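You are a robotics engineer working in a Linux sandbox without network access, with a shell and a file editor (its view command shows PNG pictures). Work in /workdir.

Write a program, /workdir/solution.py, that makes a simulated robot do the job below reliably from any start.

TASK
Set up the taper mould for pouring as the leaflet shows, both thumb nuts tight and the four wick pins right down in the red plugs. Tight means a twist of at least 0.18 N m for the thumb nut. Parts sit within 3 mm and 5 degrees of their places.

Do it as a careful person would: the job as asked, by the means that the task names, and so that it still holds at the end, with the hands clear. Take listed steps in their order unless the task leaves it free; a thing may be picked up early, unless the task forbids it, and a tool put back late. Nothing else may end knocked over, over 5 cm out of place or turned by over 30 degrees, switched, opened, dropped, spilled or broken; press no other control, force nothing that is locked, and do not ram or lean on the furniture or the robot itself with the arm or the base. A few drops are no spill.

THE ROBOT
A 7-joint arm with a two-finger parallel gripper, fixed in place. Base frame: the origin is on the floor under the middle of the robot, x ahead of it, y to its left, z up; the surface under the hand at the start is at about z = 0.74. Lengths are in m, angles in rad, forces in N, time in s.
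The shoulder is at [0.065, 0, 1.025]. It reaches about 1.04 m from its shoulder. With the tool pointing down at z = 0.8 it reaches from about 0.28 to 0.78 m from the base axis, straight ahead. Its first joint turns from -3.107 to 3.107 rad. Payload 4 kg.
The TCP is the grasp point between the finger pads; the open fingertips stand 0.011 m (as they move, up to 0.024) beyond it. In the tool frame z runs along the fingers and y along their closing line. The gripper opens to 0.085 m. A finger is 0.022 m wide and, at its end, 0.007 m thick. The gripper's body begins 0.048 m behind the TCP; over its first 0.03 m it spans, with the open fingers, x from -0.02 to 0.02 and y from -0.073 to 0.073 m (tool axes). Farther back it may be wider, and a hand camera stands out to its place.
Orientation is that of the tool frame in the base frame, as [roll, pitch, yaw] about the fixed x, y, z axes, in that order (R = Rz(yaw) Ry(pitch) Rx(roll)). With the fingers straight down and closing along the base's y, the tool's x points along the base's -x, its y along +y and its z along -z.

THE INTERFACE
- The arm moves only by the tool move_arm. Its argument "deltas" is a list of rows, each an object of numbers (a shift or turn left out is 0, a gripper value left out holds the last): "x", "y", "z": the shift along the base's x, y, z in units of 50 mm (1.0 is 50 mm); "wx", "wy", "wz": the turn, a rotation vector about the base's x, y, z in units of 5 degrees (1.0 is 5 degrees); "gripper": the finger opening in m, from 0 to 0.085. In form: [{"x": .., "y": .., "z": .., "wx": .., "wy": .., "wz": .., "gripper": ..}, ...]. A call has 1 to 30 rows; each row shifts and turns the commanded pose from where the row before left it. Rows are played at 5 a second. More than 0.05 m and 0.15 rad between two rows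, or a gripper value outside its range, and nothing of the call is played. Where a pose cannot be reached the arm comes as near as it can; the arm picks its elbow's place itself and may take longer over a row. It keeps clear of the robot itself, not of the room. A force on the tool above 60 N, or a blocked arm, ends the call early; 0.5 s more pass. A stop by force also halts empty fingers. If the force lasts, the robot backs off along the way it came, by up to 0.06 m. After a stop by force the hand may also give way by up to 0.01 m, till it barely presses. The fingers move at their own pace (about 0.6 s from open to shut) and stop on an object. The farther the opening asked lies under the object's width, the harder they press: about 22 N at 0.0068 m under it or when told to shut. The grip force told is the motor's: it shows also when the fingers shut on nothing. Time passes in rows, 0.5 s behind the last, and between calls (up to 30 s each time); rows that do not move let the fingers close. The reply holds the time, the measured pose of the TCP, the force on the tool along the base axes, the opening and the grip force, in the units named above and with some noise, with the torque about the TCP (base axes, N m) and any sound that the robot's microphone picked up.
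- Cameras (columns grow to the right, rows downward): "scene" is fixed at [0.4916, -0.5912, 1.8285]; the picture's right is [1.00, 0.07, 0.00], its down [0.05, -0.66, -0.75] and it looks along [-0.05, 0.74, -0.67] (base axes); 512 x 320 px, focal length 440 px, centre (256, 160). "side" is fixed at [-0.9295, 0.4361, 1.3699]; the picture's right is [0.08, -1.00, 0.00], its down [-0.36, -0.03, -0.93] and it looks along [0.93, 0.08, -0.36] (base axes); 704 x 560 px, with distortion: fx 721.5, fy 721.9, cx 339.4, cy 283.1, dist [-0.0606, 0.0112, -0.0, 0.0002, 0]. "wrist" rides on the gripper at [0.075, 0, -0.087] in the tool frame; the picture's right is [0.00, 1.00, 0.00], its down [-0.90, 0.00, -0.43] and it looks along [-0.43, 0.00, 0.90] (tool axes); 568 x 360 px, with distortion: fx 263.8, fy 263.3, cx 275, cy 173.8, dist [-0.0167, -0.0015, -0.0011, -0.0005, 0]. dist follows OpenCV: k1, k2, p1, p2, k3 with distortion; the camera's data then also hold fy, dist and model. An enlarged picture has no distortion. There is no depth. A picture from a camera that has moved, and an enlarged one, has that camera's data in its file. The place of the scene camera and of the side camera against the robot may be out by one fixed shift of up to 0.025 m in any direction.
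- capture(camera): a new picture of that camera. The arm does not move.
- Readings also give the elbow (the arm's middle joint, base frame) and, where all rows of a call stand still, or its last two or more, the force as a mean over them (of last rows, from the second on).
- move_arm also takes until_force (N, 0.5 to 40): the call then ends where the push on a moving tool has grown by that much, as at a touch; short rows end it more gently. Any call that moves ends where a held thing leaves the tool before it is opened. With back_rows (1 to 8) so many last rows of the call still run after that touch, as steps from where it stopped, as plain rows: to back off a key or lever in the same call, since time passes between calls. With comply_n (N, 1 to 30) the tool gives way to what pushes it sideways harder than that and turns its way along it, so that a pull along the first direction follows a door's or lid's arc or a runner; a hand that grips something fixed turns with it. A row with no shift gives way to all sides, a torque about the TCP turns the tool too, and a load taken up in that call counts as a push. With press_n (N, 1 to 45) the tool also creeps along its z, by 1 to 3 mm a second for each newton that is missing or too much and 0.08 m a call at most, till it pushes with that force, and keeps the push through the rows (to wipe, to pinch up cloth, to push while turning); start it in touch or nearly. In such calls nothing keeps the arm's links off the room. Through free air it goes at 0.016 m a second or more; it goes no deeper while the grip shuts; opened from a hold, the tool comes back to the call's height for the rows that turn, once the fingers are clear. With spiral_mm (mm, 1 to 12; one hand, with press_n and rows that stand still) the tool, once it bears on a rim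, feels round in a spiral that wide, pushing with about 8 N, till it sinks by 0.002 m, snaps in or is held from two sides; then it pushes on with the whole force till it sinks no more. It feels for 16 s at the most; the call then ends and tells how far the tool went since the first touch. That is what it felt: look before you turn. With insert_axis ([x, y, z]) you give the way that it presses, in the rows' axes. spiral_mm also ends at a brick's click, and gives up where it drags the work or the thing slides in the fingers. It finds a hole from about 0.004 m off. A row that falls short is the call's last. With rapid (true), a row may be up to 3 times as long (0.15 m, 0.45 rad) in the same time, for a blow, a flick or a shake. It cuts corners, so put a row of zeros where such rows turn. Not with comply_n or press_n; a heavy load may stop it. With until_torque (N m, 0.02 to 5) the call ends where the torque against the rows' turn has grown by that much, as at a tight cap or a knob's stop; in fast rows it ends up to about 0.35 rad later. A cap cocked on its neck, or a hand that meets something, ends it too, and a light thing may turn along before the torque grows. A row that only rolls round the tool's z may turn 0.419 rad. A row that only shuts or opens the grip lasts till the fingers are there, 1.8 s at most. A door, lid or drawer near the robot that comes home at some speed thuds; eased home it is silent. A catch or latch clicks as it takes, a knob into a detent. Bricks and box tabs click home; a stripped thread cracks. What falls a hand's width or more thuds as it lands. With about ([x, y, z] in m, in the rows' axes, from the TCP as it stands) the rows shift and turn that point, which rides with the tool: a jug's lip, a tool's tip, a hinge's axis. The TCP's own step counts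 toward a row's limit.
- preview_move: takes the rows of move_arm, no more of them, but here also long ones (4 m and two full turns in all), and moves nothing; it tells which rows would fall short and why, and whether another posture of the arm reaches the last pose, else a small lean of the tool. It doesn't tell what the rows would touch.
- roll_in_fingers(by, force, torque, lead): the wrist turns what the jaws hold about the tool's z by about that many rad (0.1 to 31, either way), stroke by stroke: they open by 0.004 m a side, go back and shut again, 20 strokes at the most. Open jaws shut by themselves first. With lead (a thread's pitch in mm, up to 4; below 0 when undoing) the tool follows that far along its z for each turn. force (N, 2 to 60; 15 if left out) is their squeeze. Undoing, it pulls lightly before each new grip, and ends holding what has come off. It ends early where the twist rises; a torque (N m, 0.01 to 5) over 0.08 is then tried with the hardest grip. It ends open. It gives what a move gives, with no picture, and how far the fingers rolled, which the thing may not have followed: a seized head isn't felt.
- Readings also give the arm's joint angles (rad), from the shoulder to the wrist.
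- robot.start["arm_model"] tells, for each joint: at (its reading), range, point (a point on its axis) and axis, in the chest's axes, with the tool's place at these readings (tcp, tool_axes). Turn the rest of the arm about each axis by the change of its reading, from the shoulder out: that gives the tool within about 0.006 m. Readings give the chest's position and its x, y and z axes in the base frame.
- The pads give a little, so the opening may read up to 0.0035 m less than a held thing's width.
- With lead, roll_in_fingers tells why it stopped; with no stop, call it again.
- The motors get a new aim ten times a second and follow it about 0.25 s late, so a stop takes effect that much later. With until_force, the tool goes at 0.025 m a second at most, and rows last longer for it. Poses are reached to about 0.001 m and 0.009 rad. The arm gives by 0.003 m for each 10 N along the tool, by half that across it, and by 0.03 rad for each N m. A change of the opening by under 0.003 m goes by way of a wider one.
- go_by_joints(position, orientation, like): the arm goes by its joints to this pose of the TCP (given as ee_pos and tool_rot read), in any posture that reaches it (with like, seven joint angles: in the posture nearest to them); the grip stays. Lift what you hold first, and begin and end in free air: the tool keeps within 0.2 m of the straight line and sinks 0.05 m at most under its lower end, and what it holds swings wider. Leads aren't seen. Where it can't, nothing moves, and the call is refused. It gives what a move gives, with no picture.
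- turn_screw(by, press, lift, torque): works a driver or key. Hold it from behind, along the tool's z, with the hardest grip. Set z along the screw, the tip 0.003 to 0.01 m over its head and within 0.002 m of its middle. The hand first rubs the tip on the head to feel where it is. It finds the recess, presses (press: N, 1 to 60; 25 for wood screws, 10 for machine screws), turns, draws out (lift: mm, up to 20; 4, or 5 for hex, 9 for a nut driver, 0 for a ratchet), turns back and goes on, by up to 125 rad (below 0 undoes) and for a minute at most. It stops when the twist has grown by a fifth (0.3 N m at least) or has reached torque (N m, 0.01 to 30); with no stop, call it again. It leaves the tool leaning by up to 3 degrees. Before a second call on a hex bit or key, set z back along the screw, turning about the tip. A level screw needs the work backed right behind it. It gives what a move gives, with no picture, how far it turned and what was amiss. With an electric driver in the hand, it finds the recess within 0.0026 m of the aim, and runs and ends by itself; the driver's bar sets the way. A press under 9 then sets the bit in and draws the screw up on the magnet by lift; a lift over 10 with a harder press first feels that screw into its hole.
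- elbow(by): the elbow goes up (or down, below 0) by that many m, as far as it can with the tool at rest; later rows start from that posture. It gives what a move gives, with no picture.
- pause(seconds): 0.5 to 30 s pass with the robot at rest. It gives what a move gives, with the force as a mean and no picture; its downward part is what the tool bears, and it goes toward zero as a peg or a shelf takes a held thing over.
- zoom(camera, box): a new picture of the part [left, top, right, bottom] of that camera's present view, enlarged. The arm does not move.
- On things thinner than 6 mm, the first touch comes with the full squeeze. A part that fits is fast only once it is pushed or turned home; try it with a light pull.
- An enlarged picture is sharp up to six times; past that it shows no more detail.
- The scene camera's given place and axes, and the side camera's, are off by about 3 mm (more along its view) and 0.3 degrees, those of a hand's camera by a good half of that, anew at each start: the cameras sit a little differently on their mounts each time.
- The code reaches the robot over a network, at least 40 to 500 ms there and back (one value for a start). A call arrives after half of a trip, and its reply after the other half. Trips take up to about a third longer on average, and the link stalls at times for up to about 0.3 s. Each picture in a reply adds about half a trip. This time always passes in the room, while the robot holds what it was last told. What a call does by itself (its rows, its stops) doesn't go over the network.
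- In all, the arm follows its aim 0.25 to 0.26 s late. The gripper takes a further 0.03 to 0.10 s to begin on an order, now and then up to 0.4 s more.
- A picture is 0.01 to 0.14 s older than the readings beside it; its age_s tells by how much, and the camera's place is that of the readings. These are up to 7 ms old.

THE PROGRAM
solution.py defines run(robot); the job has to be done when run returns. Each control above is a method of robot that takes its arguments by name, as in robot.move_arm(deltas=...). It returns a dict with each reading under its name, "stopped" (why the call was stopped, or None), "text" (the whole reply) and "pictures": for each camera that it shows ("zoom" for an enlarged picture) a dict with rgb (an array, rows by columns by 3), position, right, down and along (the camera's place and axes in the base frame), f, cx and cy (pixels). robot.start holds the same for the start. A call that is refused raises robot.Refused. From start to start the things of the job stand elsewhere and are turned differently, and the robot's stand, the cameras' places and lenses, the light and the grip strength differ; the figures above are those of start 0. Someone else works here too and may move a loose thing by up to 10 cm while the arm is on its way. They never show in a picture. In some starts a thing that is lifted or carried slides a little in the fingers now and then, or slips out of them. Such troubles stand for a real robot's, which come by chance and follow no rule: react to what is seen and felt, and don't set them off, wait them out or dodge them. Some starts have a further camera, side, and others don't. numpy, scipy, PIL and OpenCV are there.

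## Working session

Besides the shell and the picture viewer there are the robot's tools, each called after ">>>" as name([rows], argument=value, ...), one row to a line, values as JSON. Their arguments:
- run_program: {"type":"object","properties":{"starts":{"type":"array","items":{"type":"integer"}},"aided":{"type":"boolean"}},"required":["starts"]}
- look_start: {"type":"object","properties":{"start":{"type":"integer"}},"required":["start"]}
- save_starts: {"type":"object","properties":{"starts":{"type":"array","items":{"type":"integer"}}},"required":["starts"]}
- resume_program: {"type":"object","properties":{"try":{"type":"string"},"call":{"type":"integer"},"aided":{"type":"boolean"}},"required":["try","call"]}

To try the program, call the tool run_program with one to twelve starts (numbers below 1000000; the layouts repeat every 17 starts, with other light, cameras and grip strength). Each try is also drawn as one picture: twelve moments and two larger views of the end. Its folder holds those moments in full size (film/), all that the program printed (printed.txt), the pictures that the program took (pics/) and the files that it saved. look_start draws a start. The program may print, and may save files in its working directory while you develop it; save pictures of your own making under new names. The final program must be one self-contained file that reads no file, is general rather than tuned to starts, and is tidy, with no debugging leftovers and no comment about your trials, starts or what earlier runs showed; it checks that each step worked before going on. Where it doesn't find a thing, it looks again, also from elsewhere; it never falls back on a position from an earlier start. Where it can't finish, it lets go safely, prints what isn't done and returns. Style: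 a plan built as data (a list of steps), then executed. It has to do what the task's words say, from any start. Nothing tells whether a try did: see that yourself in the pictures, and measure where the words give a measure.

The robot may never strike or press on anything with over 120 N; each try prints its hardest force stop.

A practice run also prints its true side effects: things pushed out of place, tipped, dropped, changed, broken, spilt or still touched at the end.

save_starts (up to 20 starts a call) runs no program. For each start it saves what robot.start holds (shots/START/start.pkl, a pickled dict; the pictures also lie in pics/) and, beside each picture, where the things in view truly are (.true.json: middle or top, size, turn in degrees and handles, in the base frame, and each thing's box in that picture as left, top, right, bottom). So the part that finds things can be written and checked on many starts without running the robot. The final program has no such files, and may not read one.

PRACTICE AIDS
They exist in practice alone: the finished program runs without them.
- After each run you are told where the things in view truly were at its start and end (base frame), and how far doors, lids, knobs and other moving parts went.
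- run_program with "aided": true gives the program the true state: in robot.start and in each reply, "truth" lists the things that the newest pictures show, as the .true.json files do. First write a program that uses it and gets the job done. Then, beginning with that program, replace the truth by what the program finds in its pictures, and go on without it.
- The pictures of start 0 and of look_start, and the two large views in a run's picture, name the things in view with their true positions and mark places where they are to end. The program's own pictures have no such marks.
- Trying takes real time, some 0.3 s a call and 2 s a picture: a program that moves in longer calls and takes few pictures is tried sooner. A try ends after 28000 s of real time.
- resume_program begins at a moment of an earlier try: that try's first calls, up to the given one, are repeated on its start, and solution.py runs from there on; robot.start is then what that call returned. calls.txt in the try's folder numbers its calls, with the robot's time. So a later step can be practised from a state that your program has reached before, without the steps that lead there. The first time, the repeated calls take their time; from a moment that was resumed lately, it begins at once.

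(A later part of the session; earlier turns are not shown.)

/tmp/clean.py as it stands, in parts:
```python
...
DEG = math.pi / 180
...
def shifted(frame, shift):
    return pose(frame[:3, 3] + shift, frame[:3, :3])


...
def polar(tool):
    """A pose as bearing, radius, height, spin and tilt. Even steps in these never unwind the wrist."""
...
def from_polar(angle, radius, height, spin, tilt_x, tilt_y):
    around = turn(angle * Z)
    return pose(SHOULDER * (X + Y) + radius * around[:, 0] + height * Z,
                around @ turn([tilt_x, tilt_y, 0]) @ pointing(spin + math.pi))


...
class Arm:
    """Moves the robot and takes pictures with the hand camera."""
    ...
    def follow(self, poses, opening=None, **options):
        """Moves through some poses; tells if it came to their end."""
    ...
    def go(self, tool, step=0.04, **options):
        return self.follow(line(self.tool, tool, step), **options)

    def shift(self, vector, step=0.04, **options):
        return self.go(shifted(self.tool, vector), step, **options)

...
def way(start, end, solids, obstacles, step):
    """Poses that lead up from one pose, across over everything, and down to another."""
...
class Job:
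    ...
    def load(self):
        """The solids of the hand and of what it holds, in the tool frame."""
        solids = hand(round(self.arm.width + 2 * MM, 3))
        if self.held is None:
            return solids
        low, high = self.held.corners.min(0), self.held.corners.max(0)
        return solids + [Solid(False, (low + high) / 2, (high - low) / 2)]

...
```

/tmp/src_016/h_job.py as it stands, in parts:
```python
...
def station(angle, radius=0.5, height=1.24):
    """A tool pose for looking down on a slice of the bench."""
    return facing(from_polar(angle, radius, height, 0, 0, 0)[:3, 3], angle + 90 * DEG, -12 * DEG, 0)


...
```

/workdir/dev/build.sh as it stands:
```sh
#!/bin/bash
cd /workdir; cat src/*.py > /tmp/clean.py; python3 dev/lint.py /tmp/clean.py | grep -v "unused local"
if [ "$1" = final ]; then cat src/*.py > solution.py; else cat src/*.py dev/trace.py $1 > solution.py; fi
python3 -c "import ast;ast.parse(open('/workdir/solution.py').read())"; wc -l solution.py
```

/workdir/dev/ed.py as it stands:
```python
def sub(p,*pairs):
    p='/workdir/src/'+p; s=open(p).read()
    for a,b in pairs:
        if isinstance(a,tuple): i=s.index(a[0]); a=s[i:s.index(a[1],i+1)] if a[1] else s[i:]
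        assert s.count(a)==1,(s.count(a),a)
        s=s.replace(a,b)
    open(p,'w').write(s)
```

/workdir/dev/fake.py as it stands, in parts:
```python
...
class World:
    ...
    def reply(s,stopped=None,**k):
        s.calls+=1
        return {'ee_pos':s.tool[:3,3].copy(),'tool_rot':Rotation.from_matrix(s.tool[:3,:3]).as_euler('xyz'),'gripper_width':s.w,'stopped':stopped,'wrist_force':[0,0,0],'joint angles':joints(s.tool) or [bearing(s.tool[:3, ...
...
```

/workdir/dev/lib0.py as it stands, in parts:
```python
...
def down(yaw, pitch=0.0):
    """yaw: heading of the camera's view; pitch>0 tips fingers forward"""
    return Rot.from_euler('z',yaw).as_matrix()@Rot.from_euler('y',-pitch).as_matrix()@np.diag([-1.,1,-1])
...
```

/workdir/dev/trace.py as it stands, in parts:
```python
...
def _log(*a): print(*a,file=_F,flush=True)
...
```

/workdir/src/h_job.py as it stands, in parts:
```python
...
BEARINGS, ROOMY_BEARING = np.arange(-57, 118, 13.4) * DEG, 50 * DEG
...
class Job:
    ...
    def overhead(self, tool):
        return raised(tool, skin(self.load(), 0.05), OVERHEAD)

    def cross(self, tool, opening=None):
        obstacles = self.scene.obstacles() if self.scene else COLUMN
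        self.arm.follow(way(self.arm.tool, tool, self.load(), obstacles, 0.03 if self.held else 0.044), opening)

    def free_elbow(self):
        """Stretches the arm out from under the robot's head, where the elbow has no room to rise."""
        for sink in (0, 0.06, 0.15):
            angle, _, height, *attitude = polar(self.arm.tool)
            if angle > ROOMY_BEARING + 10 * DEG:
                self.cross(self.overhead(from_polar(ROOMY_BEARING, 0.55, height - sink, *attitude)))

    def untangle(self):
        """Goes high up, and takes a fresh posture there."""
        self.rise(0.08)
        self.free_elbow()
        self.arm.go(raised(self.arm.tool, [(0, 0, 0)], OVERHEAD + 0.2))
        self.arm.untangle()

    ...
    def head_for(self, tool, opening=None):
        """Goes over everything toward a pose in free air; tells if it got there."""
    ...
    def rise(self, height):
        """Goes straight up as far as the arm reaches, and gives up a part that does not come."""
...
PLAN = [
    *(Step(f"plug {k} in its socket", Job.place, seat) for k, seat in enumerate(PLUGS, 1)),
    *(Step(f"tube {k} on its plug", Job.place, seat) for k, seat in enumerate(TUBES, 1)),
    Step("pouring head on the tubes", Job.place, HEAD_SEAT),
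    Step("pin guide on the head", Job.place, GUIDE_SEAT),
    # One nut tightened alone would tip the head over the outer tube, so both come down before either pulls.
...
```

View /workdir/shots/2000/pics/000_side.png

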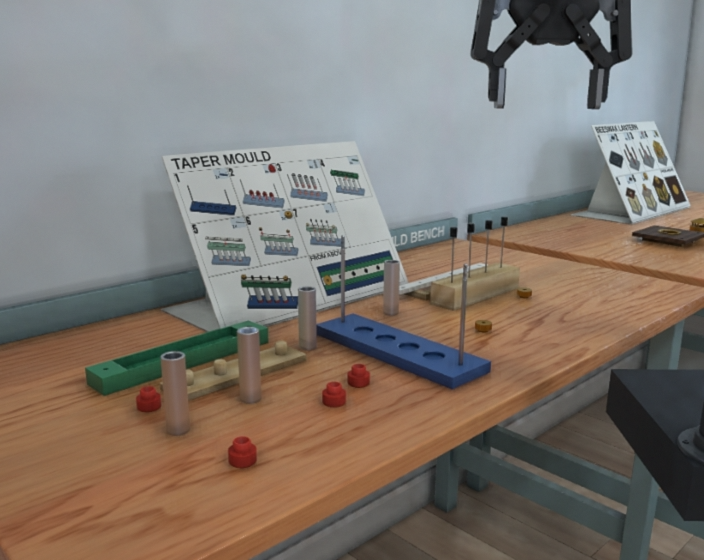

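```bash
cd /workdir; python3 - <<'E'
import sys; sys.path.insert(0,'dev')
from ed import sub
sub('h_job.py',
('''        """Stretches the arm out from under the robot's head, where the elbow has no room to rise."""
        for sink in (0, 0.06, 0.15):
''','''        """Swings the arm out from under the robot's head, where the elbow has no room to rise."""
        for radius, sink in ((0.55, 0), (0.55, 0.06), (0.55, 0.15), (0.3, 0)):
'''),("from_polar(ROOMY_BEARING, 0.55, height","from_polar(ROOMY_BEARING, radius, height"))
E
cat > dev/exp5.py <<'E'


# ---- experiment ----
_nt=Arm.note
def _note(a,r,aim=None):
    _log('      joints',np.array(r['joint angles'])*10,'elbow',r.get('elbow'),r.get('out of reach, approached as far as the arm can','')); return _nt(a,r,aim)
Arm.note=_note
def work(j,done):
    a=j.arm
    a.shift(0.06*Z,0.004); a.shift(0.02*Z,0.001); print('lifted',_N[0],polar(a.tool)[:3]*[1/DEG,100,100])
    j.free_elbow(); print('escape calls',_N[0]-2,polar(a.tool)[:3]*[1/DEG,100,100])
    out=[]
    for b,r in ((124,0.42),(110,0.42),(97,0.36),(90,0.33),(105,0.36),(120,0.58)):
        ok=bool(j.head_for(station(b*DEG,r,1.24))); n=_N[0]; _log('untangle from',b,r); j.untangle(); out.append((b,r,ok,_N[0]-n,round(polar(a.tool)[0]/DEG),round(a.reply['joint angles'][2],1))); _log(out[-1])
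    print(out)
    done.update(PLAN); raise TimeoutError
E
dev/build.sh dev/exp5.py
```

```text
2236 solution.py
```

>>> run_program(starts=[164,2000,2003,2054], aided=true)

```text
start 164: the program ran to its end; ended at 170 s after 53 calls; force stops 0; side effects: none; picture: runs/039_start164/film.png
truly, at the start (base frame, m): mould base middle [0.217, 0.504, 0.817], turned 44.0 degrees; tip plug middle [0.031, 0.807, 0.752], turned 116.0 degrees; tip plug middle [-0.087, 0.674, 0.752], turned 77.0 degrees; tip plug middle [0.054, 0.586, 0.752], turned -28.0 degrees; tip plug middle [0.111, 0.557, 0.752], turned -168.0 degrees; mould tube middle [0.235, 0.634, 0.785], turned 91.0 degrees; mould tube middle [0.058, 0.689, 0.785], turned -156.0 degrees; mould tube middle [0.397, 0.507, 0.785], turned -14.0 degrees; mould tube middle [-0.024, 0.757, 0.785], turned -27.0 degrees; pouring head middle [0.172, 0.801, 0.752], turned -43.0 degrees; pin guide middle [0.568, 0.402, 0.756], turned -45.0 degrees; wick pin middle [0.452, 0.4, 0.812], turned -44.0 degrees; wick pin middle [0.487, 0.365, 0.812], turned -44.0 degrees; wick pin middle [0.521, 0.33, 0.812], turned -44.0 degrees; wick pin middle [0.556, 0.295, 0.812], turned -44.0 degrees; thumb nut middle [0.315, 0.365, 0.747], turned -17.0 degrees
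truly, at the end (base frame, m): mould base middle [0.217, 0.504, 0.817], turned 44.0 degrees; tip plug middle [0.031, 0.807, 0.752], turned 116.0 degrees; tip plug middle [-0.087, 0.674, 0.752], turned 77.0 degrees; tip plug middle [0.054, 0.586, 0.752], turned -28.0 degrees; tip plug middle [0.111, 0.557, 0.752], turned -168.0 degrees; mould tube middle [0.235, 0.634, 0.785], turned 91.0 degrees; mould tube middle [0.058, 0.689, 0.785], turned -156.0 degrees; mould tube middle [0.397, 0.507, 0.785], turned -14.0 degrees; mould tube middle [-0.024, 0.757, 0.785], turned -27.0 degrees; pouring head middle [0.172, 0.801, 0.752], turned -43.0 degrees; pin guide middle [0.568, 0.402, 0.756], turned -45.0 degrees; wick pin middle [0.452, 0.4, 0.812], turned -44.0 degrees; wick pin middle [0.487, 0.365, 0.812], turned -44.0 degrees; wick pin middle [0.521, 0.33, 0.812], turned -44.0 degrees; wick pin middle [0.556, 0.295, 0.812], turned -44.0 degrees; thumb nut middle [0.315, 0.365, 0.747], turned -17.0 degrees
lifted 2 [ 100.5   38.2  109.6]
escape calls 3 [ 50.0  55.0  94.8]
[(124, 0.42, False, 6, 50, -0.0), (110, 0.42, True, 6, 50, -0.0), (97, 0.36, True, 6, 50, -0.0), (90, 0.33, True, 6, 50, -0.1), (105, 0.36, True, 6, 50, -0.0), (120, 0.58, True, 6, 50, 0.0)]
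TIME CAP
calls 53 real 102 cpu 1

start 2000: the program ran to its end; ended at 160 s after 53 calls; force stops 0; side effects: none; picture: runs/039_start2000/film.png
truly, at the start (base frame, m): mould base middle [0.217, 0.504, 0.817], turned 44.0 degrees; tip plug middle [0.031, 0.807, 0.752], turned 116.0 degrees; tip plug middle [-0.087, 0.674, 0.752], turned 77.0 degrees; tip plug middle [0.054, 0.586, 0.752], turned -28.0 degrees; tip plug middle [0.111, 0.557, 0.752], turned -168.0 degrees; mould tube middle [0.235, 0.634, 0.785], turned 91.0 degrees; mould tube middle [0.058, 0.689, 0.785], turned -156.0 degrees; mould tube middle [0.397, 0.507, 0.785], turned -14.0 degrees; mould tube middle [-0.024, 0.757, 0.785], turned -27.0 degrees; pouring head middle [0.172, 0.801, 0.752], turned -43.0 degrees; pin guide middle [0.568, 0.402, 0.756], turned -45.0 degrees; wick pin middle [0.452, 0.4, 0.812], turned -44.0 degrees; wick pin middle [0.487, 0.365, 0.812], turned -44.0 degrees; wick pin middle [0.521, 0.33, 0.812], turned -44.0 degrees; wick pin middle [0.556, 0.295, 0.812], turned -44.0 degrees; thumb nut middle [0.315, 0.365, 0.747], turned -17.0 degrees
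truly, at the end (base frame, m): mould base middle [0.217, 0.504, 0.817], turned 44.0 degrees; tip plug middle [0.031, 0.807, 0.752], turned 116.0 degrees; tip plug middle [-0.087, 0.674, 0.752], turned 77.0 degrees; tip plug middle [0.054, 0.586, 0.752], turned -28.0 degrees; tip plug middle [0.111, 0.557, 0.752], turned -168.0 degrees; mould tube middle [0.235, 0.634, 0.785], turned 91.0 degrees; mould tube middle [0.058, 0.689, 0.785], turned -156.0 degrees; mould tube middle [0.397, 0.507, 0.785], turned -14.0 degrees; mould tube middle [-0.024, 0.757, 0.785], turned -27.0 degrees; pouring head middle [0.172, 0.801, 0.752], turned -43.0 degrees; pin guide middle [0.568, 0.402, 0.756], turned -45.0 degrees; wick pin middle [0.452, 0.4, 0.812], turned -44.0 degrees; wick pin middle [0.487, 0.365, 0.812], turned -44.0 degrees; wick pin middle [0.521, 0.33, 0.812], turned -44.0 degrees; wick pin middle [0.556, 0.295, 0.812], turned -44.0 degrees; thumb nut middle [0.315, 0.365, 0.747], turned -17.0 degrees
lifted 2 [ 101.5   38.3  110.2]
escape calls 3 [ 50.0  54.7  95.2]
[(124, 0.42, False, 6, 50, -0.0), (110, 0.42, True, 6, 50, -0.0), (97, 0.36, True, 6, 50, -0.0), (90, 0.33, True, 6, 50, -0.0), (105, 0.36, True, 6, 50, -0.0), (120, 0.58, True, 6, 50, 0.0)]
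TIME CAP
calls 53 real 96 cpu 1

start 2003: the program ran to its end; ended at 94 s after 66 calls; force stops 0; side effects: none; picture: runs/039_start2003/film.png
truly, at the start (base frame, m): mould base middle [0.32, 0.371, 0.817], turned -136.0 degrees; tip plug middle [0.051, 0.829, 0.752], turned -7.0 degrees; tip plug middle [0.049, 0.623, 0.752], turned -66.0 degrees; tip plug middle [0.124, 0.549, 0.752], turned 77.0 degrees; tip plug middle [0.218, 0.527, 0.752], turned -131.0 degrees; mould tube middle [0.016, 0.582, 0.785], turned -48.0 degrees; mould tube middle [0.319, 0.568, 0.785], turned 56.0 degrees; mould tube middle [0.151, 0.738, 0.795], turned -156.0 degrees; mould tube middle [0.104, 0.656, 0.785], turned 122.0 degrees; pouring head middle [0.207, 0.766, 0.752], turned -43.0 degrees; pin guide middle [0.657, 0.317, 0.756], turned -46.0 degrees; wick pin middle [0.514, 0.336, 0.812], turned -46.0 degrees; wick pin middle [0.548, 0.3, 0.812], turned -46.0 degrees; wick pin middle [0.58, 0.263, 0.812], turned -46.0 degrees; wick pin middle [0.615, 0.227, 0.812], turned -46.0 degrees; thumb nut middle [0.427, 0.207, 0.747], turned -72.0 degrees
truly, at the end (base frame, m): mould base middle [0.32, 0.371, 0.817], turned -136.0 degrees; tip plug middle [0.051, 0.829, 0.752], turned -7.0 degrees; tip plug middle [0.049, 0.623, 0.752], turned -66.0 degrees; tip plug middle [0.124, 0.549, 0.752], turned 77.0 degrees; tip plug middle [0.218, 0.527, 0.752], turned -131.0 degrees; mould tube middle [0.016, 0.582, 0.785], turned -48.0 degrees; mould tube middle [0.319, 0.568, 0.785], turned 56.0 degrees; mould tube middle [0.151, 0.738, 0.795], turned -156.0 degrees; mould tube middle [0.104, 0.656, 0.785], turned 122.0 degrees; pouring head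 middle [0.207, 0.766, 0.752], turned -43.0 degrees; pin guide middle [0.657, 0.317, 0.756], turned -46.0 degrees; wick pin middle [0.514, 0.336, 0.812], turned -46.0 degrees; wick pin middle [0.548, 0.3, 0.812], turned -46.0 degrees; wick pin middle [0.58, 0.263, 0.812], turned -46.0 degrees; wick pin middle [0.615, 0.227, 0.812], turned -46.0 degrees; thumb nut middle [0.427, 0.207, 0.747], turned -72.0 degrees
lifted 2 [  94.0   37.6  112.8]
escape calls 4 [  91.4   38.5  112.6]
[(124, 0.42, False, 6, 91, 0.6), (110, 0.42, False, 6, 91, 0.6), (97, 0.36, False, 6, 91, 0.6), (90, 0.33, False, 6, 92, 0.6), (105, 0.36, False, 6, 92, 0.6), (120, 0.58, False, 6, 92, 0.6)]
TIME CAP
calls 54 real 68 cpu 1

start 2054: the program ran to its end; ended at 150 s after 52 calls; force stops 0; side effects: none; picture: runs/039_start2054/film.png
truly, at the start (base frame, m): mould base middle [0.32, 0.371, 0.817], turned -136.0 degrees; tip plug middle [0.051, 0.829, 0.752], turned -7.0 degrees; tip plug middle [0.049, 0.623, 0.752], turned -66.0 degrees; tip plug middle [0.124, 0.549, 0.752], turned 77.0 degrees; tip plug middle [0.218, 0.527, 0.752], turned -131.0 degrees; mould tube middle [0.016, 0.582, 0.785], turned -48.0 degrees; mould tube middle [0.319, 0.568, 0.785], turned 56.0 degrees; mould tube middle [0.151, 0.738, 0.795], turned -156.0 degrees; mould tube middle [0.104, 0.656, 0.785], turned 122.0 degrees; pouring head middle [0.207, 0.766, 0.752], turned -43.0 degrees; pin guide middle [0.657, 0.317, 0.756], turned -46.0 degrees; wick pin middle [0.514, 0.336, 0.812], turned -46.0 degrees; wick pin middle [0.548, 0.3, 0.812], turned -46.0 degrees; wick pin middle [0.58, 0.263, 0.812], turned -46.0 degrees; wick pin middle [0.615, 0.227, 0.812], turned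 -46.0 degrees; thumb nut middle [0.427, 0.207, 0.747], turned -72.0 degrees
truly, at the end (base frame, m): mould base middle [0.32, 0.371, 0.817], turned -136.0 degrees; tip plug middle [0.051, 0.829, 0.752], turned -7.0 degrees; tip plug middle [0.049, 0.623, 0.752], turned -66.0 degrees; tip plug middle [0.124, 0.549, 0.752], turned 77.0 degrees; tip plug middle [0.218, 0.527, 0.752], turned -131.0 degrees; mould tube middle [0.016, 0.582, 0.785], turned -48.0 degrees; mould tube middle [0.319, 0.568, 0.785], turned 56.0 degrees; mould tube middle [0.151, 0.738, 0.795], turned -156.0 degrees; mould tube middle [0.104, 0.656, 0.785], turned 122.0 degrees; pouring head middle [0.207, 0.766, 0.752], turned -43.0 degrees; pin guide middle [0.657, 0.317, 0.756], turned -46.0 degrees; wick pin middle [0.514, 0.336, 0.812], turned -46.0 degrees; wick pin middle [0.548, 0.3, 0.812], turned -46.0 degrees; wick pin middle [0.58, 0.263, 0.812], turned -46.0 degrees; wick pin middle [0.615, 0.227, 0.812], turned -46.0 degrees; thumb nut middle [0.427, 0.207, 0.747], turned -72.0 degrees
lifted 2 [ 104.6   38.7  113.5]
escape calls 1 [  49.9   55.2  113.8]
[(124, 0.42, False, 7, 50, -0.0), (110, 0.42, True, 6, 50, -0.0), (97, 0.36, True, 6, 50, -0.0), (90, 0.33, True, 6, 50, -0.0), (105, 0.36, True, 6, 50, -0.0), (120, 0.58, True, 6, 50, 0.0)]
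TIME CAP
calls 52 real 92 cpu 1
```

```bash
cd /workdir; head -34 runs/039_start2003/trace.txt | cut -c1-250; echo; head -22 runs/039_start2054/trace.txt | cut -c1-250; python3 - <<'E'
import pickle
s=pickle.load(open('shots/2003/start.pkl','rb')); print(s['arm_model'])
E
```

```text
      joints [ 16.4   1.6   0.0  15.9   0.0  13.9  15.0] elbow [0.0601, 0.0664, 1.4421] 
   #1 t5 move[17]  p [   33.6   374.7  1128.1] F [-1.1  0.3 -0.2] w85.1 j2 0.1 j3 0.5 j7 1.6 
      joints [20.8  1.5  5.4 14.5 -0.8 15.6 15.9] elbow [0.036, 0.0613, 1.4398] row 16 (row 16: the arm would meet the robot's body; short by 0.004 m and 0.0 rad)
   #2 t10 move[22]  p [   33.6   374.6  1128.0] F [-1.1 -0.2  0.0] w85.1 j2 0.1 j3 0.5 j7 1.6 
      joints [20.8  1.5  5.4 14.5 -0.8 15.6 15.9] elbow [0.036, 0.0613, 1.4398] 
   #3 t12 move[16]  p [   43.7   381.5  1127.9] F [ 0.1 -0.1 -0.2] w85.1 j2 0.2 j3 0.6 j7 1.6 
      joints [20.5  1.7  5.5 14.3 -0.9 15.7 16.1] elbow [0.031, 0.0713, 1.4356] row 3 (row 3: the arm would meet the robot's body; short by 0.018 m and 0.035 rad)
   #4 t13 move[16]  p [   45.2   382.6  1128.2] F [-0.9 -0.3  0.4] w85.1 j2 0.2 j3 0.6 j7 1.6 
      joints [20.5  1.7  5.5 14.3 -0.9 15.7 16.0] elbow [0.031, 0.0713, 1.4356] row 3 (row 3: the arm would meet the robot's body; short by 0.029 m and 0.07 rad)
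   #5 t15 move[16]  p [   50.6   384.5  1125.7] F [-0.8  0.3  0.9] w85.1 j2 0.2 j3 0.6 j7 1.6 
      joints [20.4  1.7  5.6 14.3 -0.9 15.6 16.1] elbow [0.03, 0.0706, 1.4381] row 3 (row 3: the arm would meet the robot's body; short by 0.028 m and 0.052 rad)
   #6 t17 move[12]  p [   50.4   384.5  1125.8] F [-0.4 -0.4 -0.3] w85.1 j2 0.2 j3 0.6 j7 1.6 
      joints [20.4  1.7  5.6 14.3 -0.9 15.6 16.1] elbow [0.03, 0.0706, 1.4381] row 3 (row 3: the arm would meet the robot's body; short by 0.039 m and 0.105 rad)
   #7 t18 move[30]  p [   50.4   384.5  1125.8] F [-0.4  0.6 -0.4] w85.1 j2 0.2 j3 0.6 j7 1.6 
      joints [20.4  1.7  5.6 14.3 -0.9 15.6 16.1] elbow [0.03, 0.0706, 1.4381] row 3 (row 3: the arm would meet the robot's body; short by 0.008 m and 0.087 rad)
   #8 t20 elbo[0] {'by': 0.3} p [   50.4   384.5  1125.8] F [ 0.1 -0.2 -1.2] w85.1 j2 0.2 j3 0.6 j7 1.6 
      joints [20.4  1.7  5.6 14.3 -0.9 15.6 16.1] elbow [0.03, 0.0706, 1.4381] row 1
untangle from 124 0.42
   #9 t21 move[7] {'until_force': 20} p [   50.4   384.5  1125.8] F [-1.1 -0.1  0.6] w85.1 j2 0.2 j3 0.6 j7 1.6 
      joints [20.4  1.7  5.6 14.3 -0.9 15.6 16.1] elbow [0.03, 0.0706, 1.4381] row 1 (row 1: the arm would meet the robot's body; short by 0.014 m and 0.0 rad)
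   #10 t22 move[15]  p [   50.4   384.5  1125.8] F [-0.7 -0.2  0.2] w85.1 j2 0.2 j3 0.6 j7 1.6 
      joints [20.4  1.7  5.6 14.3 -0.9 15.6 16.1] elbow [0.03, 0.0706, 1.4381] row 3 (row 3: the arm would meet the robot's body; short by 0.033 m and 0.07 rad)
   #11 t24 move[15]  p [   50.4   384.5  1125.8] F [-1.7  0.5  0.1] w85.1 j2 0.2 j3 0.6 j7 1.6 
      joints [20.4  1.7  5.6 14.3 -0.9 15.6 16.1] elbow [0.03, 0.0706, 1.4381] row 3 (row 3: the arm would meet the robot's body; short by 0.034 m and 0.07 rad)
   #12 t26 move[16]  p [   50.4   384.5  1125.8] F [ 0.2  0.3 -1.0] w85.1 j2 0.2 j3 0.6 j7 1.6 
      joints [20.4  1.7  5.6 14.3 -0.9 15.6 16.1] elbow [0.03, 0.0706, 1.4381] row 3 (row 3: the arm would meet the robot's body; short by 0.032 m and 0.07 rad)
   #13 t27 move[12]  p [   50.4   384.5  1125.8] F [-0.3 -0.2 -0.5] w85.1 j2 0.2 j3 0.6 j7 1.6 
      joints [20.4  1.7  5.6 14.3 -0.9 15.6 16.1] elbow [0.03, 0.0706, 1.4381] row 3 (row 3: the arm would meet the robot's body; short by 0.041 m and 0.105 rad)
   #14 t28 move[2]  p [   50.4   384.5  1125.8] F [ 0.1 -0.5  0.6] w85.1 j2 0.2 j3 0.6 j7 1.6 
      joints [20.4  1.7  5.6 14.3 -0.9 15.6 16.1] elbow [0.03, 0.0706, 1.4381] 
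   REFUSED go_by_joints it found no way there; nothing moved
   REFUSED go_by_joints it found no way there; nothing moved
(124, 0.42, False, 6, 91, 0.6)
   #15 t31 move[30]  p [   50.4   384.5  1125.8] F [ 0.5 -0.6  0.2] w85.1 j2 0.2 j3 0.6 j7 1.6 

      joints [13.9  2.4 -5.5 16.0  1.3 13.4 11.9] elbow [0.0803, 0.0925, 1.4336] 
   #1 t4 move[17]  p [ -38.0  375.4 1114.9] F [-0.2  0.4  0.1] w84.9 j2 0.3 j3 -0.8 j7 1.1 
      joints [12.1  2.6 -8.2 14.2  1.9 15.4 11.2] elbow [0.1042, 0.0944, 1.4322] 
   #2 t9 move[22]  p [ -37.8  374.5 1135.5] F [-0.7  0.6  0.8] w84.9 j2 0.3 j3 -0.9 j7 1.1 
      joints [11.7  2.7 -9.0 13.6  2.1 16.1 11.0] elbow [0.1111, 0.0944, 1.4298] 
   #3 t13 move[18]  p [  415.6   421.6  1138.1] F [-0.4 -1.1  0.5] w84.9 j2 0.7 j3 -0.5 j7 1.2 
      joints [ 7.0  6.8 -5.2  6.5  3.3 18.6 11.7] elbow [0.2632, 0.1628, 1.3546] 
   #4 t21 move[30]  p [-117.7  417.5 1134.5] F [ 1.3  0.3  0.6] w84.9 j2 0.5 j3 -0.9 j7 -1.4 
      joints [ 15.9   5.0  -9.1  11.1   5.3  17.8 -14.0] elbow [0.0635, 0.1951, 1.398] 
   #5 t24 move[11]  p [-197.6  343.8 1140.2] F [ 0.5  0.0  0.6] w84.9 j2 0.6 j3 -1.4 j7 -2.2 
      joints [ 16.7   6.2 -14.1  11.8   7.8  19.3 -21.5] elbow [0.0488, 0.2395, 1.3721] row 7 (row 7: the arm would meet the robot's body; short by 0.018 m and 0.052 rad)
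   #6 t25 elbo[0] {'by': 0.3} p [-197.4  344.0 1140.3] F [ 0.3  0.7  0.2] w84.9 j2 0.6 j3 -1.4 j7 -2.2 
      joints [ 16.7   6.2 -14.1  11.8   7.8  19.3 -21.5] elbow [0.0501, 0.2375, 1.3732] row 1
untangle from 124 0.42
   #7 t27 move[7] {'until_force': 20} p [-197.6  344.4 1173.0] F [-0.2 -0.4  0.0] w84.9 j2 0.6 j3 -1.5 j7 -2.1 
      joints [ 17.1   6.4 -14.8  10.6   8.4  20.5 -21.4] elbow [0.0368, 0.245, 1.3635] row 3 (row 3: the arm would meet the robot's body; short by 0.006 m and 0.0 rad)
   #8 t28 move[22]  p [-196.6  344.3 1172.7] F [-0.3  0.0  0.2] w84.9 j2 0.6 j3 -1.5 j7 -2.1 
      joints [ 17.1   6.4 -14.7  10.6   8.4  20.5 -21.5] elbow [0.0385, 0.2456, 1.3648] row 3 (row 3: the arm would meet the robot's body; short by 0.031 m and 0.07 rad)
   #9 t34 move[23]  p [  415.9   424.7  1113.9] F [ 1.0 -1.2 -0.6] w84.9 j2 0.8 j3 -0.9 j7 -1.9 
      joints [  7.0   7.6  -8.7   7.2   7.6  19.1 -18.5] elbow [0.2838, 0.1781, 1.3316] 
   #10 t35 move[2]  p [  414.5   424.5  1114.1] F [ 0.4 -0.2  0.5] w84.9 j2 0.8 j3 -0.9 j7 -1.9 
      joints [  7.0   7.5  -8.7   7.2   7.6  19.1 -18.5] elbow [0.2824, 0.177, 1.3366] 
{'at': [1.63677, 0.1583, 0.0, 1.59331, -0.00017, 1.38981, 1.505], 'range': [[-3.05433, 3.05433], [-2.19911, 2.19911], [-3.05433, 3.05433], [0.03491, 2.53073], [-3.05433, 3.05433], [-2.04204, 2.04204], [-3.05433, 3.05433]], 'point': [[0.06, 0.0, -0.1284], [0.0654, 0.0004, 0.0], [0.0695, 0.0339, 0.2077], [0.061, 0.0666, 0.4155], [0.0411, 0.2707, 0.378], [0.0341, 0.3747, 0.359], [0.0339, 0.3747, 0.1915]], 'axis': [[0.0, 0.0, 1.0], [-0.9978, -0.0659, 0.0], [0.0104, -0.1574, -0.9875], [-0.9978, -0.0658, 0.0], [0.0647, -0.9816, 0.1798], [-0.9978, -0.0658, 0.0001], [0.0001, -0.0001, 1.0]], 'slides': [False, False, False, False, False, False, False], 'tcp': [0.0339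, 0.3747, 0.0495], 'tool_axes': [[-1.0, -0.0001, 0.0001], [-0.0001, 1.0, 0.0001], [-0.0001, 0.0001, -1.0]]}
```

View /workdir/runs/039_start2003/film.png

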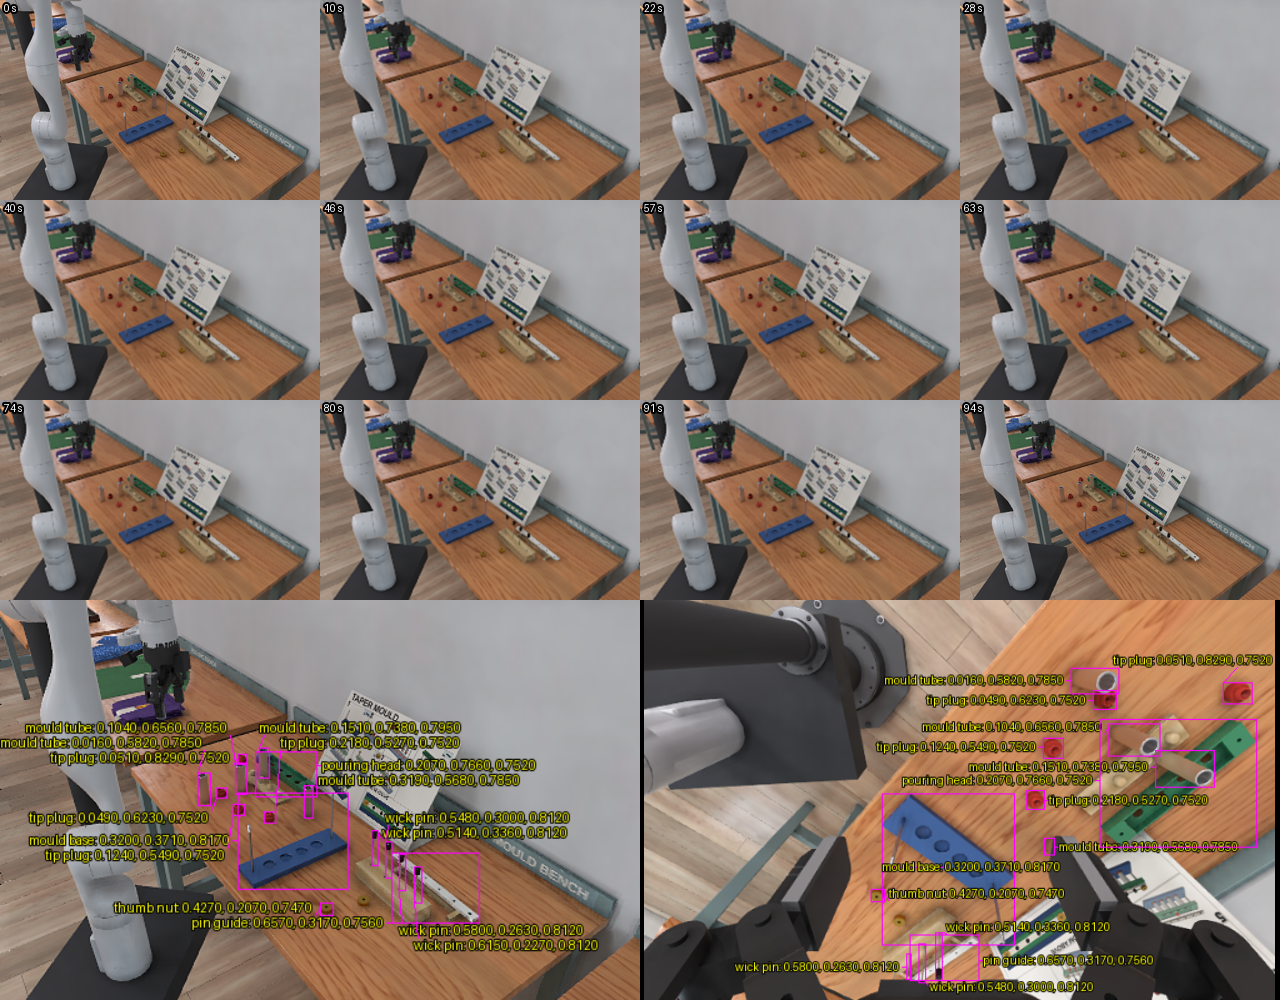

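```bash
cd /workdir; python3 - <<'E'
import sys; sys.path.insert(0,'dev')
from ed import sub
sub('h_job.py',
(('''        """Swings the arm out from under''','''    def untangle(self):'''),
'''        """Swings the arm out from under the robot's head, where the elbow has little room; if need be, lower down."""
        arm = self.arm
        for radius in (0.55, 0.55, 0.3):
            angle, _, height, *attitude = polar(arm.tool)
            if angle < ROOMY_BEARING + 10 * DEG:
                break
            if not self.cross(self.overhead(from_polar(ROOMY_BEARING, radius, height - 0.06, *attitude))):
                arm.go(self.overhead(shifted(arm.tool, -0.1 * Z)), until_force=3)

'''),
("""        self.arm.follow(way(""","""        return self.arm.follow(way("""))
E
sed -n 40,68p src/h_job.py
python3 - <<'E'
s=open('/workdir/dev/exp5.py').read()
s=s.replace("((124,0.42),(110,0.42),(97,0.36),(90,0.33),(105,0.36),(120,0.58))","((124,0.42),)")
open('/workdir/dev/exp5.py','w').write(s)
E
dev/build.sh dev/exp5.py
```

```text
    def overhead(self, tool):
        return raised(tool, skin(self.load(), 0.05), OVERHEAD)

    def cross(self, tool, opening=None):
        obstacles = self.scene.obstacles() if self.scene else COLUMN
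        return self.arm.follow(way(self.arm.tool, tool, self.load(), obstacles, 0.03 if self.held else 0.044), opening)

    def free_elbow(self):
        """Swings the arm out from under the robot's head, where the elbow has little room; if need be, lower down."""
        arm = self.arm
        for radius in (0.55, 0.55, 0.3):
            angle, _, height, *attitude = polar(arm.tool)
            if angle < ROOMY_BEARING + 10 * DEG:
                break
            if not self.cross(self.overhead(from_polar(ROOMY_BEARING, radius, height - 0.06, *attitude))):
                arm.go(self.overhead(shifted(arm.tool, -0.1 * Z)), until_force=3)

    def untangle(self):
        """Goes high up, and takes a fresh posture there."""
        self.rise(0.08)
        self.free_elbow()
        self.arm.go(raised(self.arm.tool, [(0, 0, 0)], OVERHEAD + 0.2))
        self.arm.untangle()

    def check_grip(self):
        if self.held is not None and self.arm.width < SHUT:
            name, self.held = self.held.kind.name, None
            raise Setback(f"the {name} has left the fingers")
2239 solution.py
```

>>> run_program(starts=[2003,2000,164,2020], aided=true)

```text
start 2003: the program ran to its end; ended at 53 s after 14 calls; force stops 0; side effects: none; picture: runs/040_start2003/film.png
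truly, at the start (base frame, m): mould base middle [0.32, 0.371, 0.817], turned -136.0 degrees; tip plug middle [0.051, 0.829, 0.752], turned -7.0 degrees; tip plug middle [0.049, 0.623, 0.752], turned -66.0 degrees; tip plug middle [0.124, 0.549, 0.752], turned 77.0 degrees; tip plug middle [0.218, 0.527, 0.752], turned -131.0 degrees; mould tube middle [0.016, 0.582, 0.785], turned -48.0 degrees; mould tube middle [0.319, 0.568, 0.785], turned 56.0 degrees; mould tube middle [0.151, 0.738, 0.795], turned -156.0 degrees; mould tube middle [0.104, 0.656, 0.785], turned 122.0 degrees; pouring head middle [0.207, 0.766, 0.752], turned -43.0 degrees; pin guide middle [0.657, 0.317, 0.756], turned -46.0 degrees; wick pin middle [0.514, 0.336, 0.812], turned -46.0 degrees; wick pin middle [0.548, 0.3, 0.812], turned -46.0 degrees; wick pin middle [0.58, 0.263, 0.812], turned -46.0 degrees; wick pin middle [0.615, 0.227, 0.812], turned -46.0 degrees; thumb nut middle [0.427, 0.207, 0.747], turned -72.0 degrees
truly, at the end (base frame, m): mould base middle [0.32, 0.371, 0.817], turned -136.0 degrees; tip plug middle [0.051, 0.829, 0.752], turned -7.0 degrees; tip plug middle [0.049, 0.623, 0.752], turned -66.0 degrees; tip plug middle [0.124, 0.549, 0.752], turned 77.0 degrees; tip plug middle [0.218, 0.527, 0.752], turned -131.0 degrees; mould tube middle [0.016, 0.582, 0.785], turned -48.0 degrees; mould tube middle [0.319, 0.568, 0.785], turned 56.0 degrees; mould tube middle [0.151, 0.738, 0.795], turned -156.0 degrees; mould tube middle [0.104, 0.656, 0.785], turned 122.0 degrees; pouring head middle [0.207, 0.766, 0.752], turned -43.0 degrees; pin guide middle [0.657, 0.317, 0.756], turned -46.0 degrees; wick pin middle [0.514, 0.336, 0.812], turned -46.0 degrees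; wick pin middle [0.548, 0.3, 0.812], turned -46.0 degrees; wick pin middle [0.58, 0.263, 0.812], turned -46.0 degrees; wick pin middle [0.615, 0.227, 0.812], turned -46.0 degrees; thumb nut middle [0.427, 0.207, 0.747], turned -72.0 degrees
lifted 2 [  94.0   37.6  112.8]
escape calls 3 [  49.9   55.0  100.0]
[(124, 0.42, False, 6, 50, -0.0)]
TIME CAP
calls 14 real 32 cpu 1

start 2000: the program ran to its end; ended at 45 s after 14 calls; force stops 0; side effects: none; picture: runs/040_start2000/film.png
truly, at the start (base frame, m): mould base middle [0.217, 0.504, 0.817], turned 44.0 degrees; tip plug middle [0.031, 0.807, 0.752], turned 116.0 degrees; tip plug middle [-0.087, 0.674, 0.752], turned 77.0 degrees; tip plug middle [0.054, 0.586, 0.752], turned -28.0 degrees; tip plug middle [0.111, 0.557, 0.752], turned -168.0 degrees; mould tube middle [0.235, 0.634, 0.785], turned 91.0 degrees; mould tube middle [0.058, 0.689, 0.785], turned -156.0 degrees; mould tube middle [0.397, 0.507, 0.785], turned -14.0 degrees; mould tube middle [-0.024, 0.757, 0.785], turned -27.0 degrees; pouring head middle [0.172, 0.801, 0.752], turned -43.0 degrees; pin guide middle [0.568, 0.402, 0.756], turned -45.0 degrees; wick pin middle [0.452, 0.4, 0.812], turned -44.0 degrees; wick pin middle [0.487, 0.365, 0.812], turned -44.0 degrees; wick pin middle [0.521, 0.33, 0.812], turned -44.0 degrees; wick pin middle [0.556, 0.295, 0.812], turned -44.0 degrees; thumb nut middle [0.315, 0.365, 0.747], turned -17.0 degrees
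truly, at the end (base frame, m): mould base middle [0.217, 0.504, 0.817], turned 44.0 degrees; tip plug middle [0.031, 0.807, 0.752], turned 116.0 degrees; tip plug middle [-0.087, 0.674, 0.752], turned 77.0 degrees; tip plug middle [0.054, 0.586, 0.752], turned -28.0 degrees; tip plug middle [0.111, 0.557, 0.752], turned -168.0 degrees; mould tube middle [0.235, 0.634, 0.785], turned 91.0 degrees; mould tube middle [0.058, 0.689, 0.785], turned -156.0 degrees; mould tube middle [0.397, 0.507, 0.785], turned -14.0 degrees; mould tube middle [-0.024, 0.757, 0.785], turned -27.0 degrees; pouring head middle [0.172, 0.801, 0.752], turned -43.0 degrees; pin guide middle [0.568, 0.402, 0.756], turned -45.0 degrees; wick pin middle [0.452, 0.4, 0.812], turned -44.0 degrees; wick pin middle [0.487, 0.365, 0.812], turned -44.0 degrees; wick pin middle [0.521, 0.33, 0.812], turned -44.0 degrees; wick pin middle [0.556, 0.295, 0.812], turned -44.0 degrees; thumb nut middle [0.315, 0.365, 0.747], turned -17.0 degrees
lifted 2 [ 101.5   38.3  110.2]
escape calls 3 [  50.0   54.8  103.0]
[(124, 0.42, False, 6, 50, -0.0)]
TIME CAP
calls 14 real 29 cpu 1

start 164: the program ran to its end; ended at 51 s after 14 calls; force stops 0; side effects: none; picture: runs/040_start164/film.png
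truly, at the start (base frame, m): mould base middle [0.217, 0.504, 0.817], turned 44.0 degrees; tip plug middle [0.031, 0.807, 0.752], turned 116.0 degrees; tip plug middle [-0.087, 0.674, 0.752], turned 77.0 degrees; tip plug middle [0.054, 0.586, 0.752], turned -28.0 degrees; tip plug middle [0.111, 0.557, 0.752], turned -168.0 degrees; mould tube middle [0.235, 0.634, 0.785], turned 91.0 degrees; mould tube middle [0.058, 0.689, 0.785], turned -156.0 degrees; mould tube middle [0.397, 0.507, 0.785], turned -14.0 degrees; mould tube middle [-0.024, 0.757, 0.785], turned -27.0 degrees; pouring head middle [0.172, 0.801, 0.752], turned -43.0 degrees; pin guide middle [0.568, 0.402, 0.756], turned -45.0 degrees; wick pin middle [0.452, 0.4, 0.812], turned -44.0 degrees; wick pin middle [0.487, 0.365, 0.812], turned -44.0 degrees; wick pin middle [0.521, 0.33, 0.812], turned -44.0 degrees; wick pin middle [0.556, 0.295, 0.812], turned -44.0 degrees; thumb nut middle [0.315, 0.365, 0.747], turned -17.0 degrees
truly, at the end (base frame, m): mould base middle [0.217, 0.504, 0.817], turned 44.0 degrees; tip plug middle [0.031, 0.807, 0.752], turned 116.0 degrees; tip plug middle [-0.087, 0.674, 0.752], turned 77.0 degrees; tip plug middle [0.054, 0.586, 0.752], turned -28.0 degrees; tip plug middle [0.111, 0.557, 0.752], turned -168.0 degrees; mould tube middle [0.235, 0.634, 0.785], turned 91.0 degrees; mould tube middle [0.058, 0.689, 0.785], turned -156.0 degrees; mould tube middle [0.397, 0.507, 0.785], turned -14.0 degrees; mould tube middle [-0.024, 0.757, 0.785], turned -27.0 degrees; pouring head middle [0.172, 0.801, 0.752], turned -43.0 degrees; pin guide middle [0.568, 0.402, 0.756], turned -45.0 degrees; wick pin middle [0.452, 0.4, 0.812], turned -44.0 degrees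; wick pin middle [0.487, 0.365, 0.812], turned -44.0 degrees; wick pin middle [0.521, 0.33, 0.812], turned -44.0 degrees; wick pin middle [0.556, 0.295, 0.812], turned -44.0 degrees; thumb nut middle [0.315, 0.365, 0.747], turned -17.0 degrees
lifted 2 [ 100.5   38.2  109.6]
escape calls 3 [ 50.1  55.1  93.8]
[(124, 0.42, False, 6, 50, -0.0)]
TIME CAP
calls 14 real 31 cpu 1

start 2020: the program ran to its end; ended at 35 s after 12 calls; force stops 0; side effects: none; picture: runs/040_start2020/film.png
truly, at the start (base frame, m): mould base middle [0.32, 0.371, 0.817], turned -136.0 degrees; tip plug middle [0.051, 0.829, 0.752], turned -7.0 degrees; tip plug middle [0.049, 0.623, 0.752], turned -66.0 degrees; tip plug middle [0.124, 0.549, 0.752], turned 77.0 degrees; tip plug middle [0.218, 0.527, 0.752], turned -131.0 degrees; mould tube middle [0.016, 0.582, 0.785], turned -48.0 degrees; mould tube middle [0.319, 0.568, 0.785], turned 56.0 degrees; mould tube middle [0.151, 0.738, 0.795], turned -156.0 degrees; mould tube middle [0.104, 0.656, 0.785], turned 122.0 degrees; pouring head middle [0.207, 0.766, 0.752], turned -43.0 degrees; pin guide middle [0.657, 0.317, 0.756], turned -46.0 degrees; wick pin middle [0.514, 0.336, 0.812], turned -46.0 degrees; wick pin middle [0.548, 0.3, 0.812], turned -46.0 degrees; wick pin middle [0.58, 0.263, 0.812], turned -46.0 degrees; wick pin middle [0.615, 0.227, 0.812], turned -46.0 degrees; thumb nut middle [0.427, 0.207, 0.747], turned -72.0 degrees
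truly, at the end (base frame, m): mould base middle [0.32, 0.371, 0.817], turned -136.0 degrees; tip plug middle [0.051, 0.829, 0.752], turned -7.0 degrees; tip plug middle [0.049, 0.623, 0.752], turned -66.0 degrees; tip plug middle [0.124, 0.549, 0.752], turned 77.0 degrees; tip plug middle [0.218, 0.527, 0.752], turned -131.0 degrees; mould tube middle [0.016, 0.582, 0.785], turned -48.0 degrees; mould tube middle [0.319, 0.568, 0.785], turned 56.0 degrees; mould tube middle [0.151, 0.738, 0.795], turned -156.0 degrees; mould tube middle [0.104, 0.656, 0.785], turned 122.0 degrees; pouring head middle [0.207, 0.766, 0.752], turned -43.0 degrees; pin guide middle [0.657, 0.317, 0.756], turned -46.0 degrees; wick pin middle [0.514, 0.336, 0.812], turned -46.0 degrees; wick pin middle [0.548, 0.3, 0.812], turned -46.0 degrees; wick pin middle [0.58, 0.263, 0.812], turned -46.0 degrees; wick pin middle [0.615, 0.227, 0.812], turned -46.0 degrees; thumb nut middle [0.427, 0.207, 0.747], turned -72.0 degrees
lifted 2 [  83.7   36.4  111.1]
escape calls 1 [  50.1   55.1  105.0]
[(124, 0.42, False, 6, 50, -0.0)]
TIME CAP
calls 12 real 24 cpu 1
```

```bash
cd /workdir; dev/build.sh; timeout 500 python3 dev/fake.py 4,11 1 0.1 2>&1 | tail -12; dev/build.sh; rm -rf /tmp/src_041; cp -r src /tmp/src_041
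```

```text
2223 solution.py
L4 s1 OK sim 1222 calls 478 cpu 25 {'stage': 2} [] [] []
L11 s1 OK sim 1591 calls 630 cpu 40 {'recover': 2, 'stage': 6, 'drag': 1} ['plug', 'pin'] ['hit bench f=5 held=plug'] []
2223 solution.py
```

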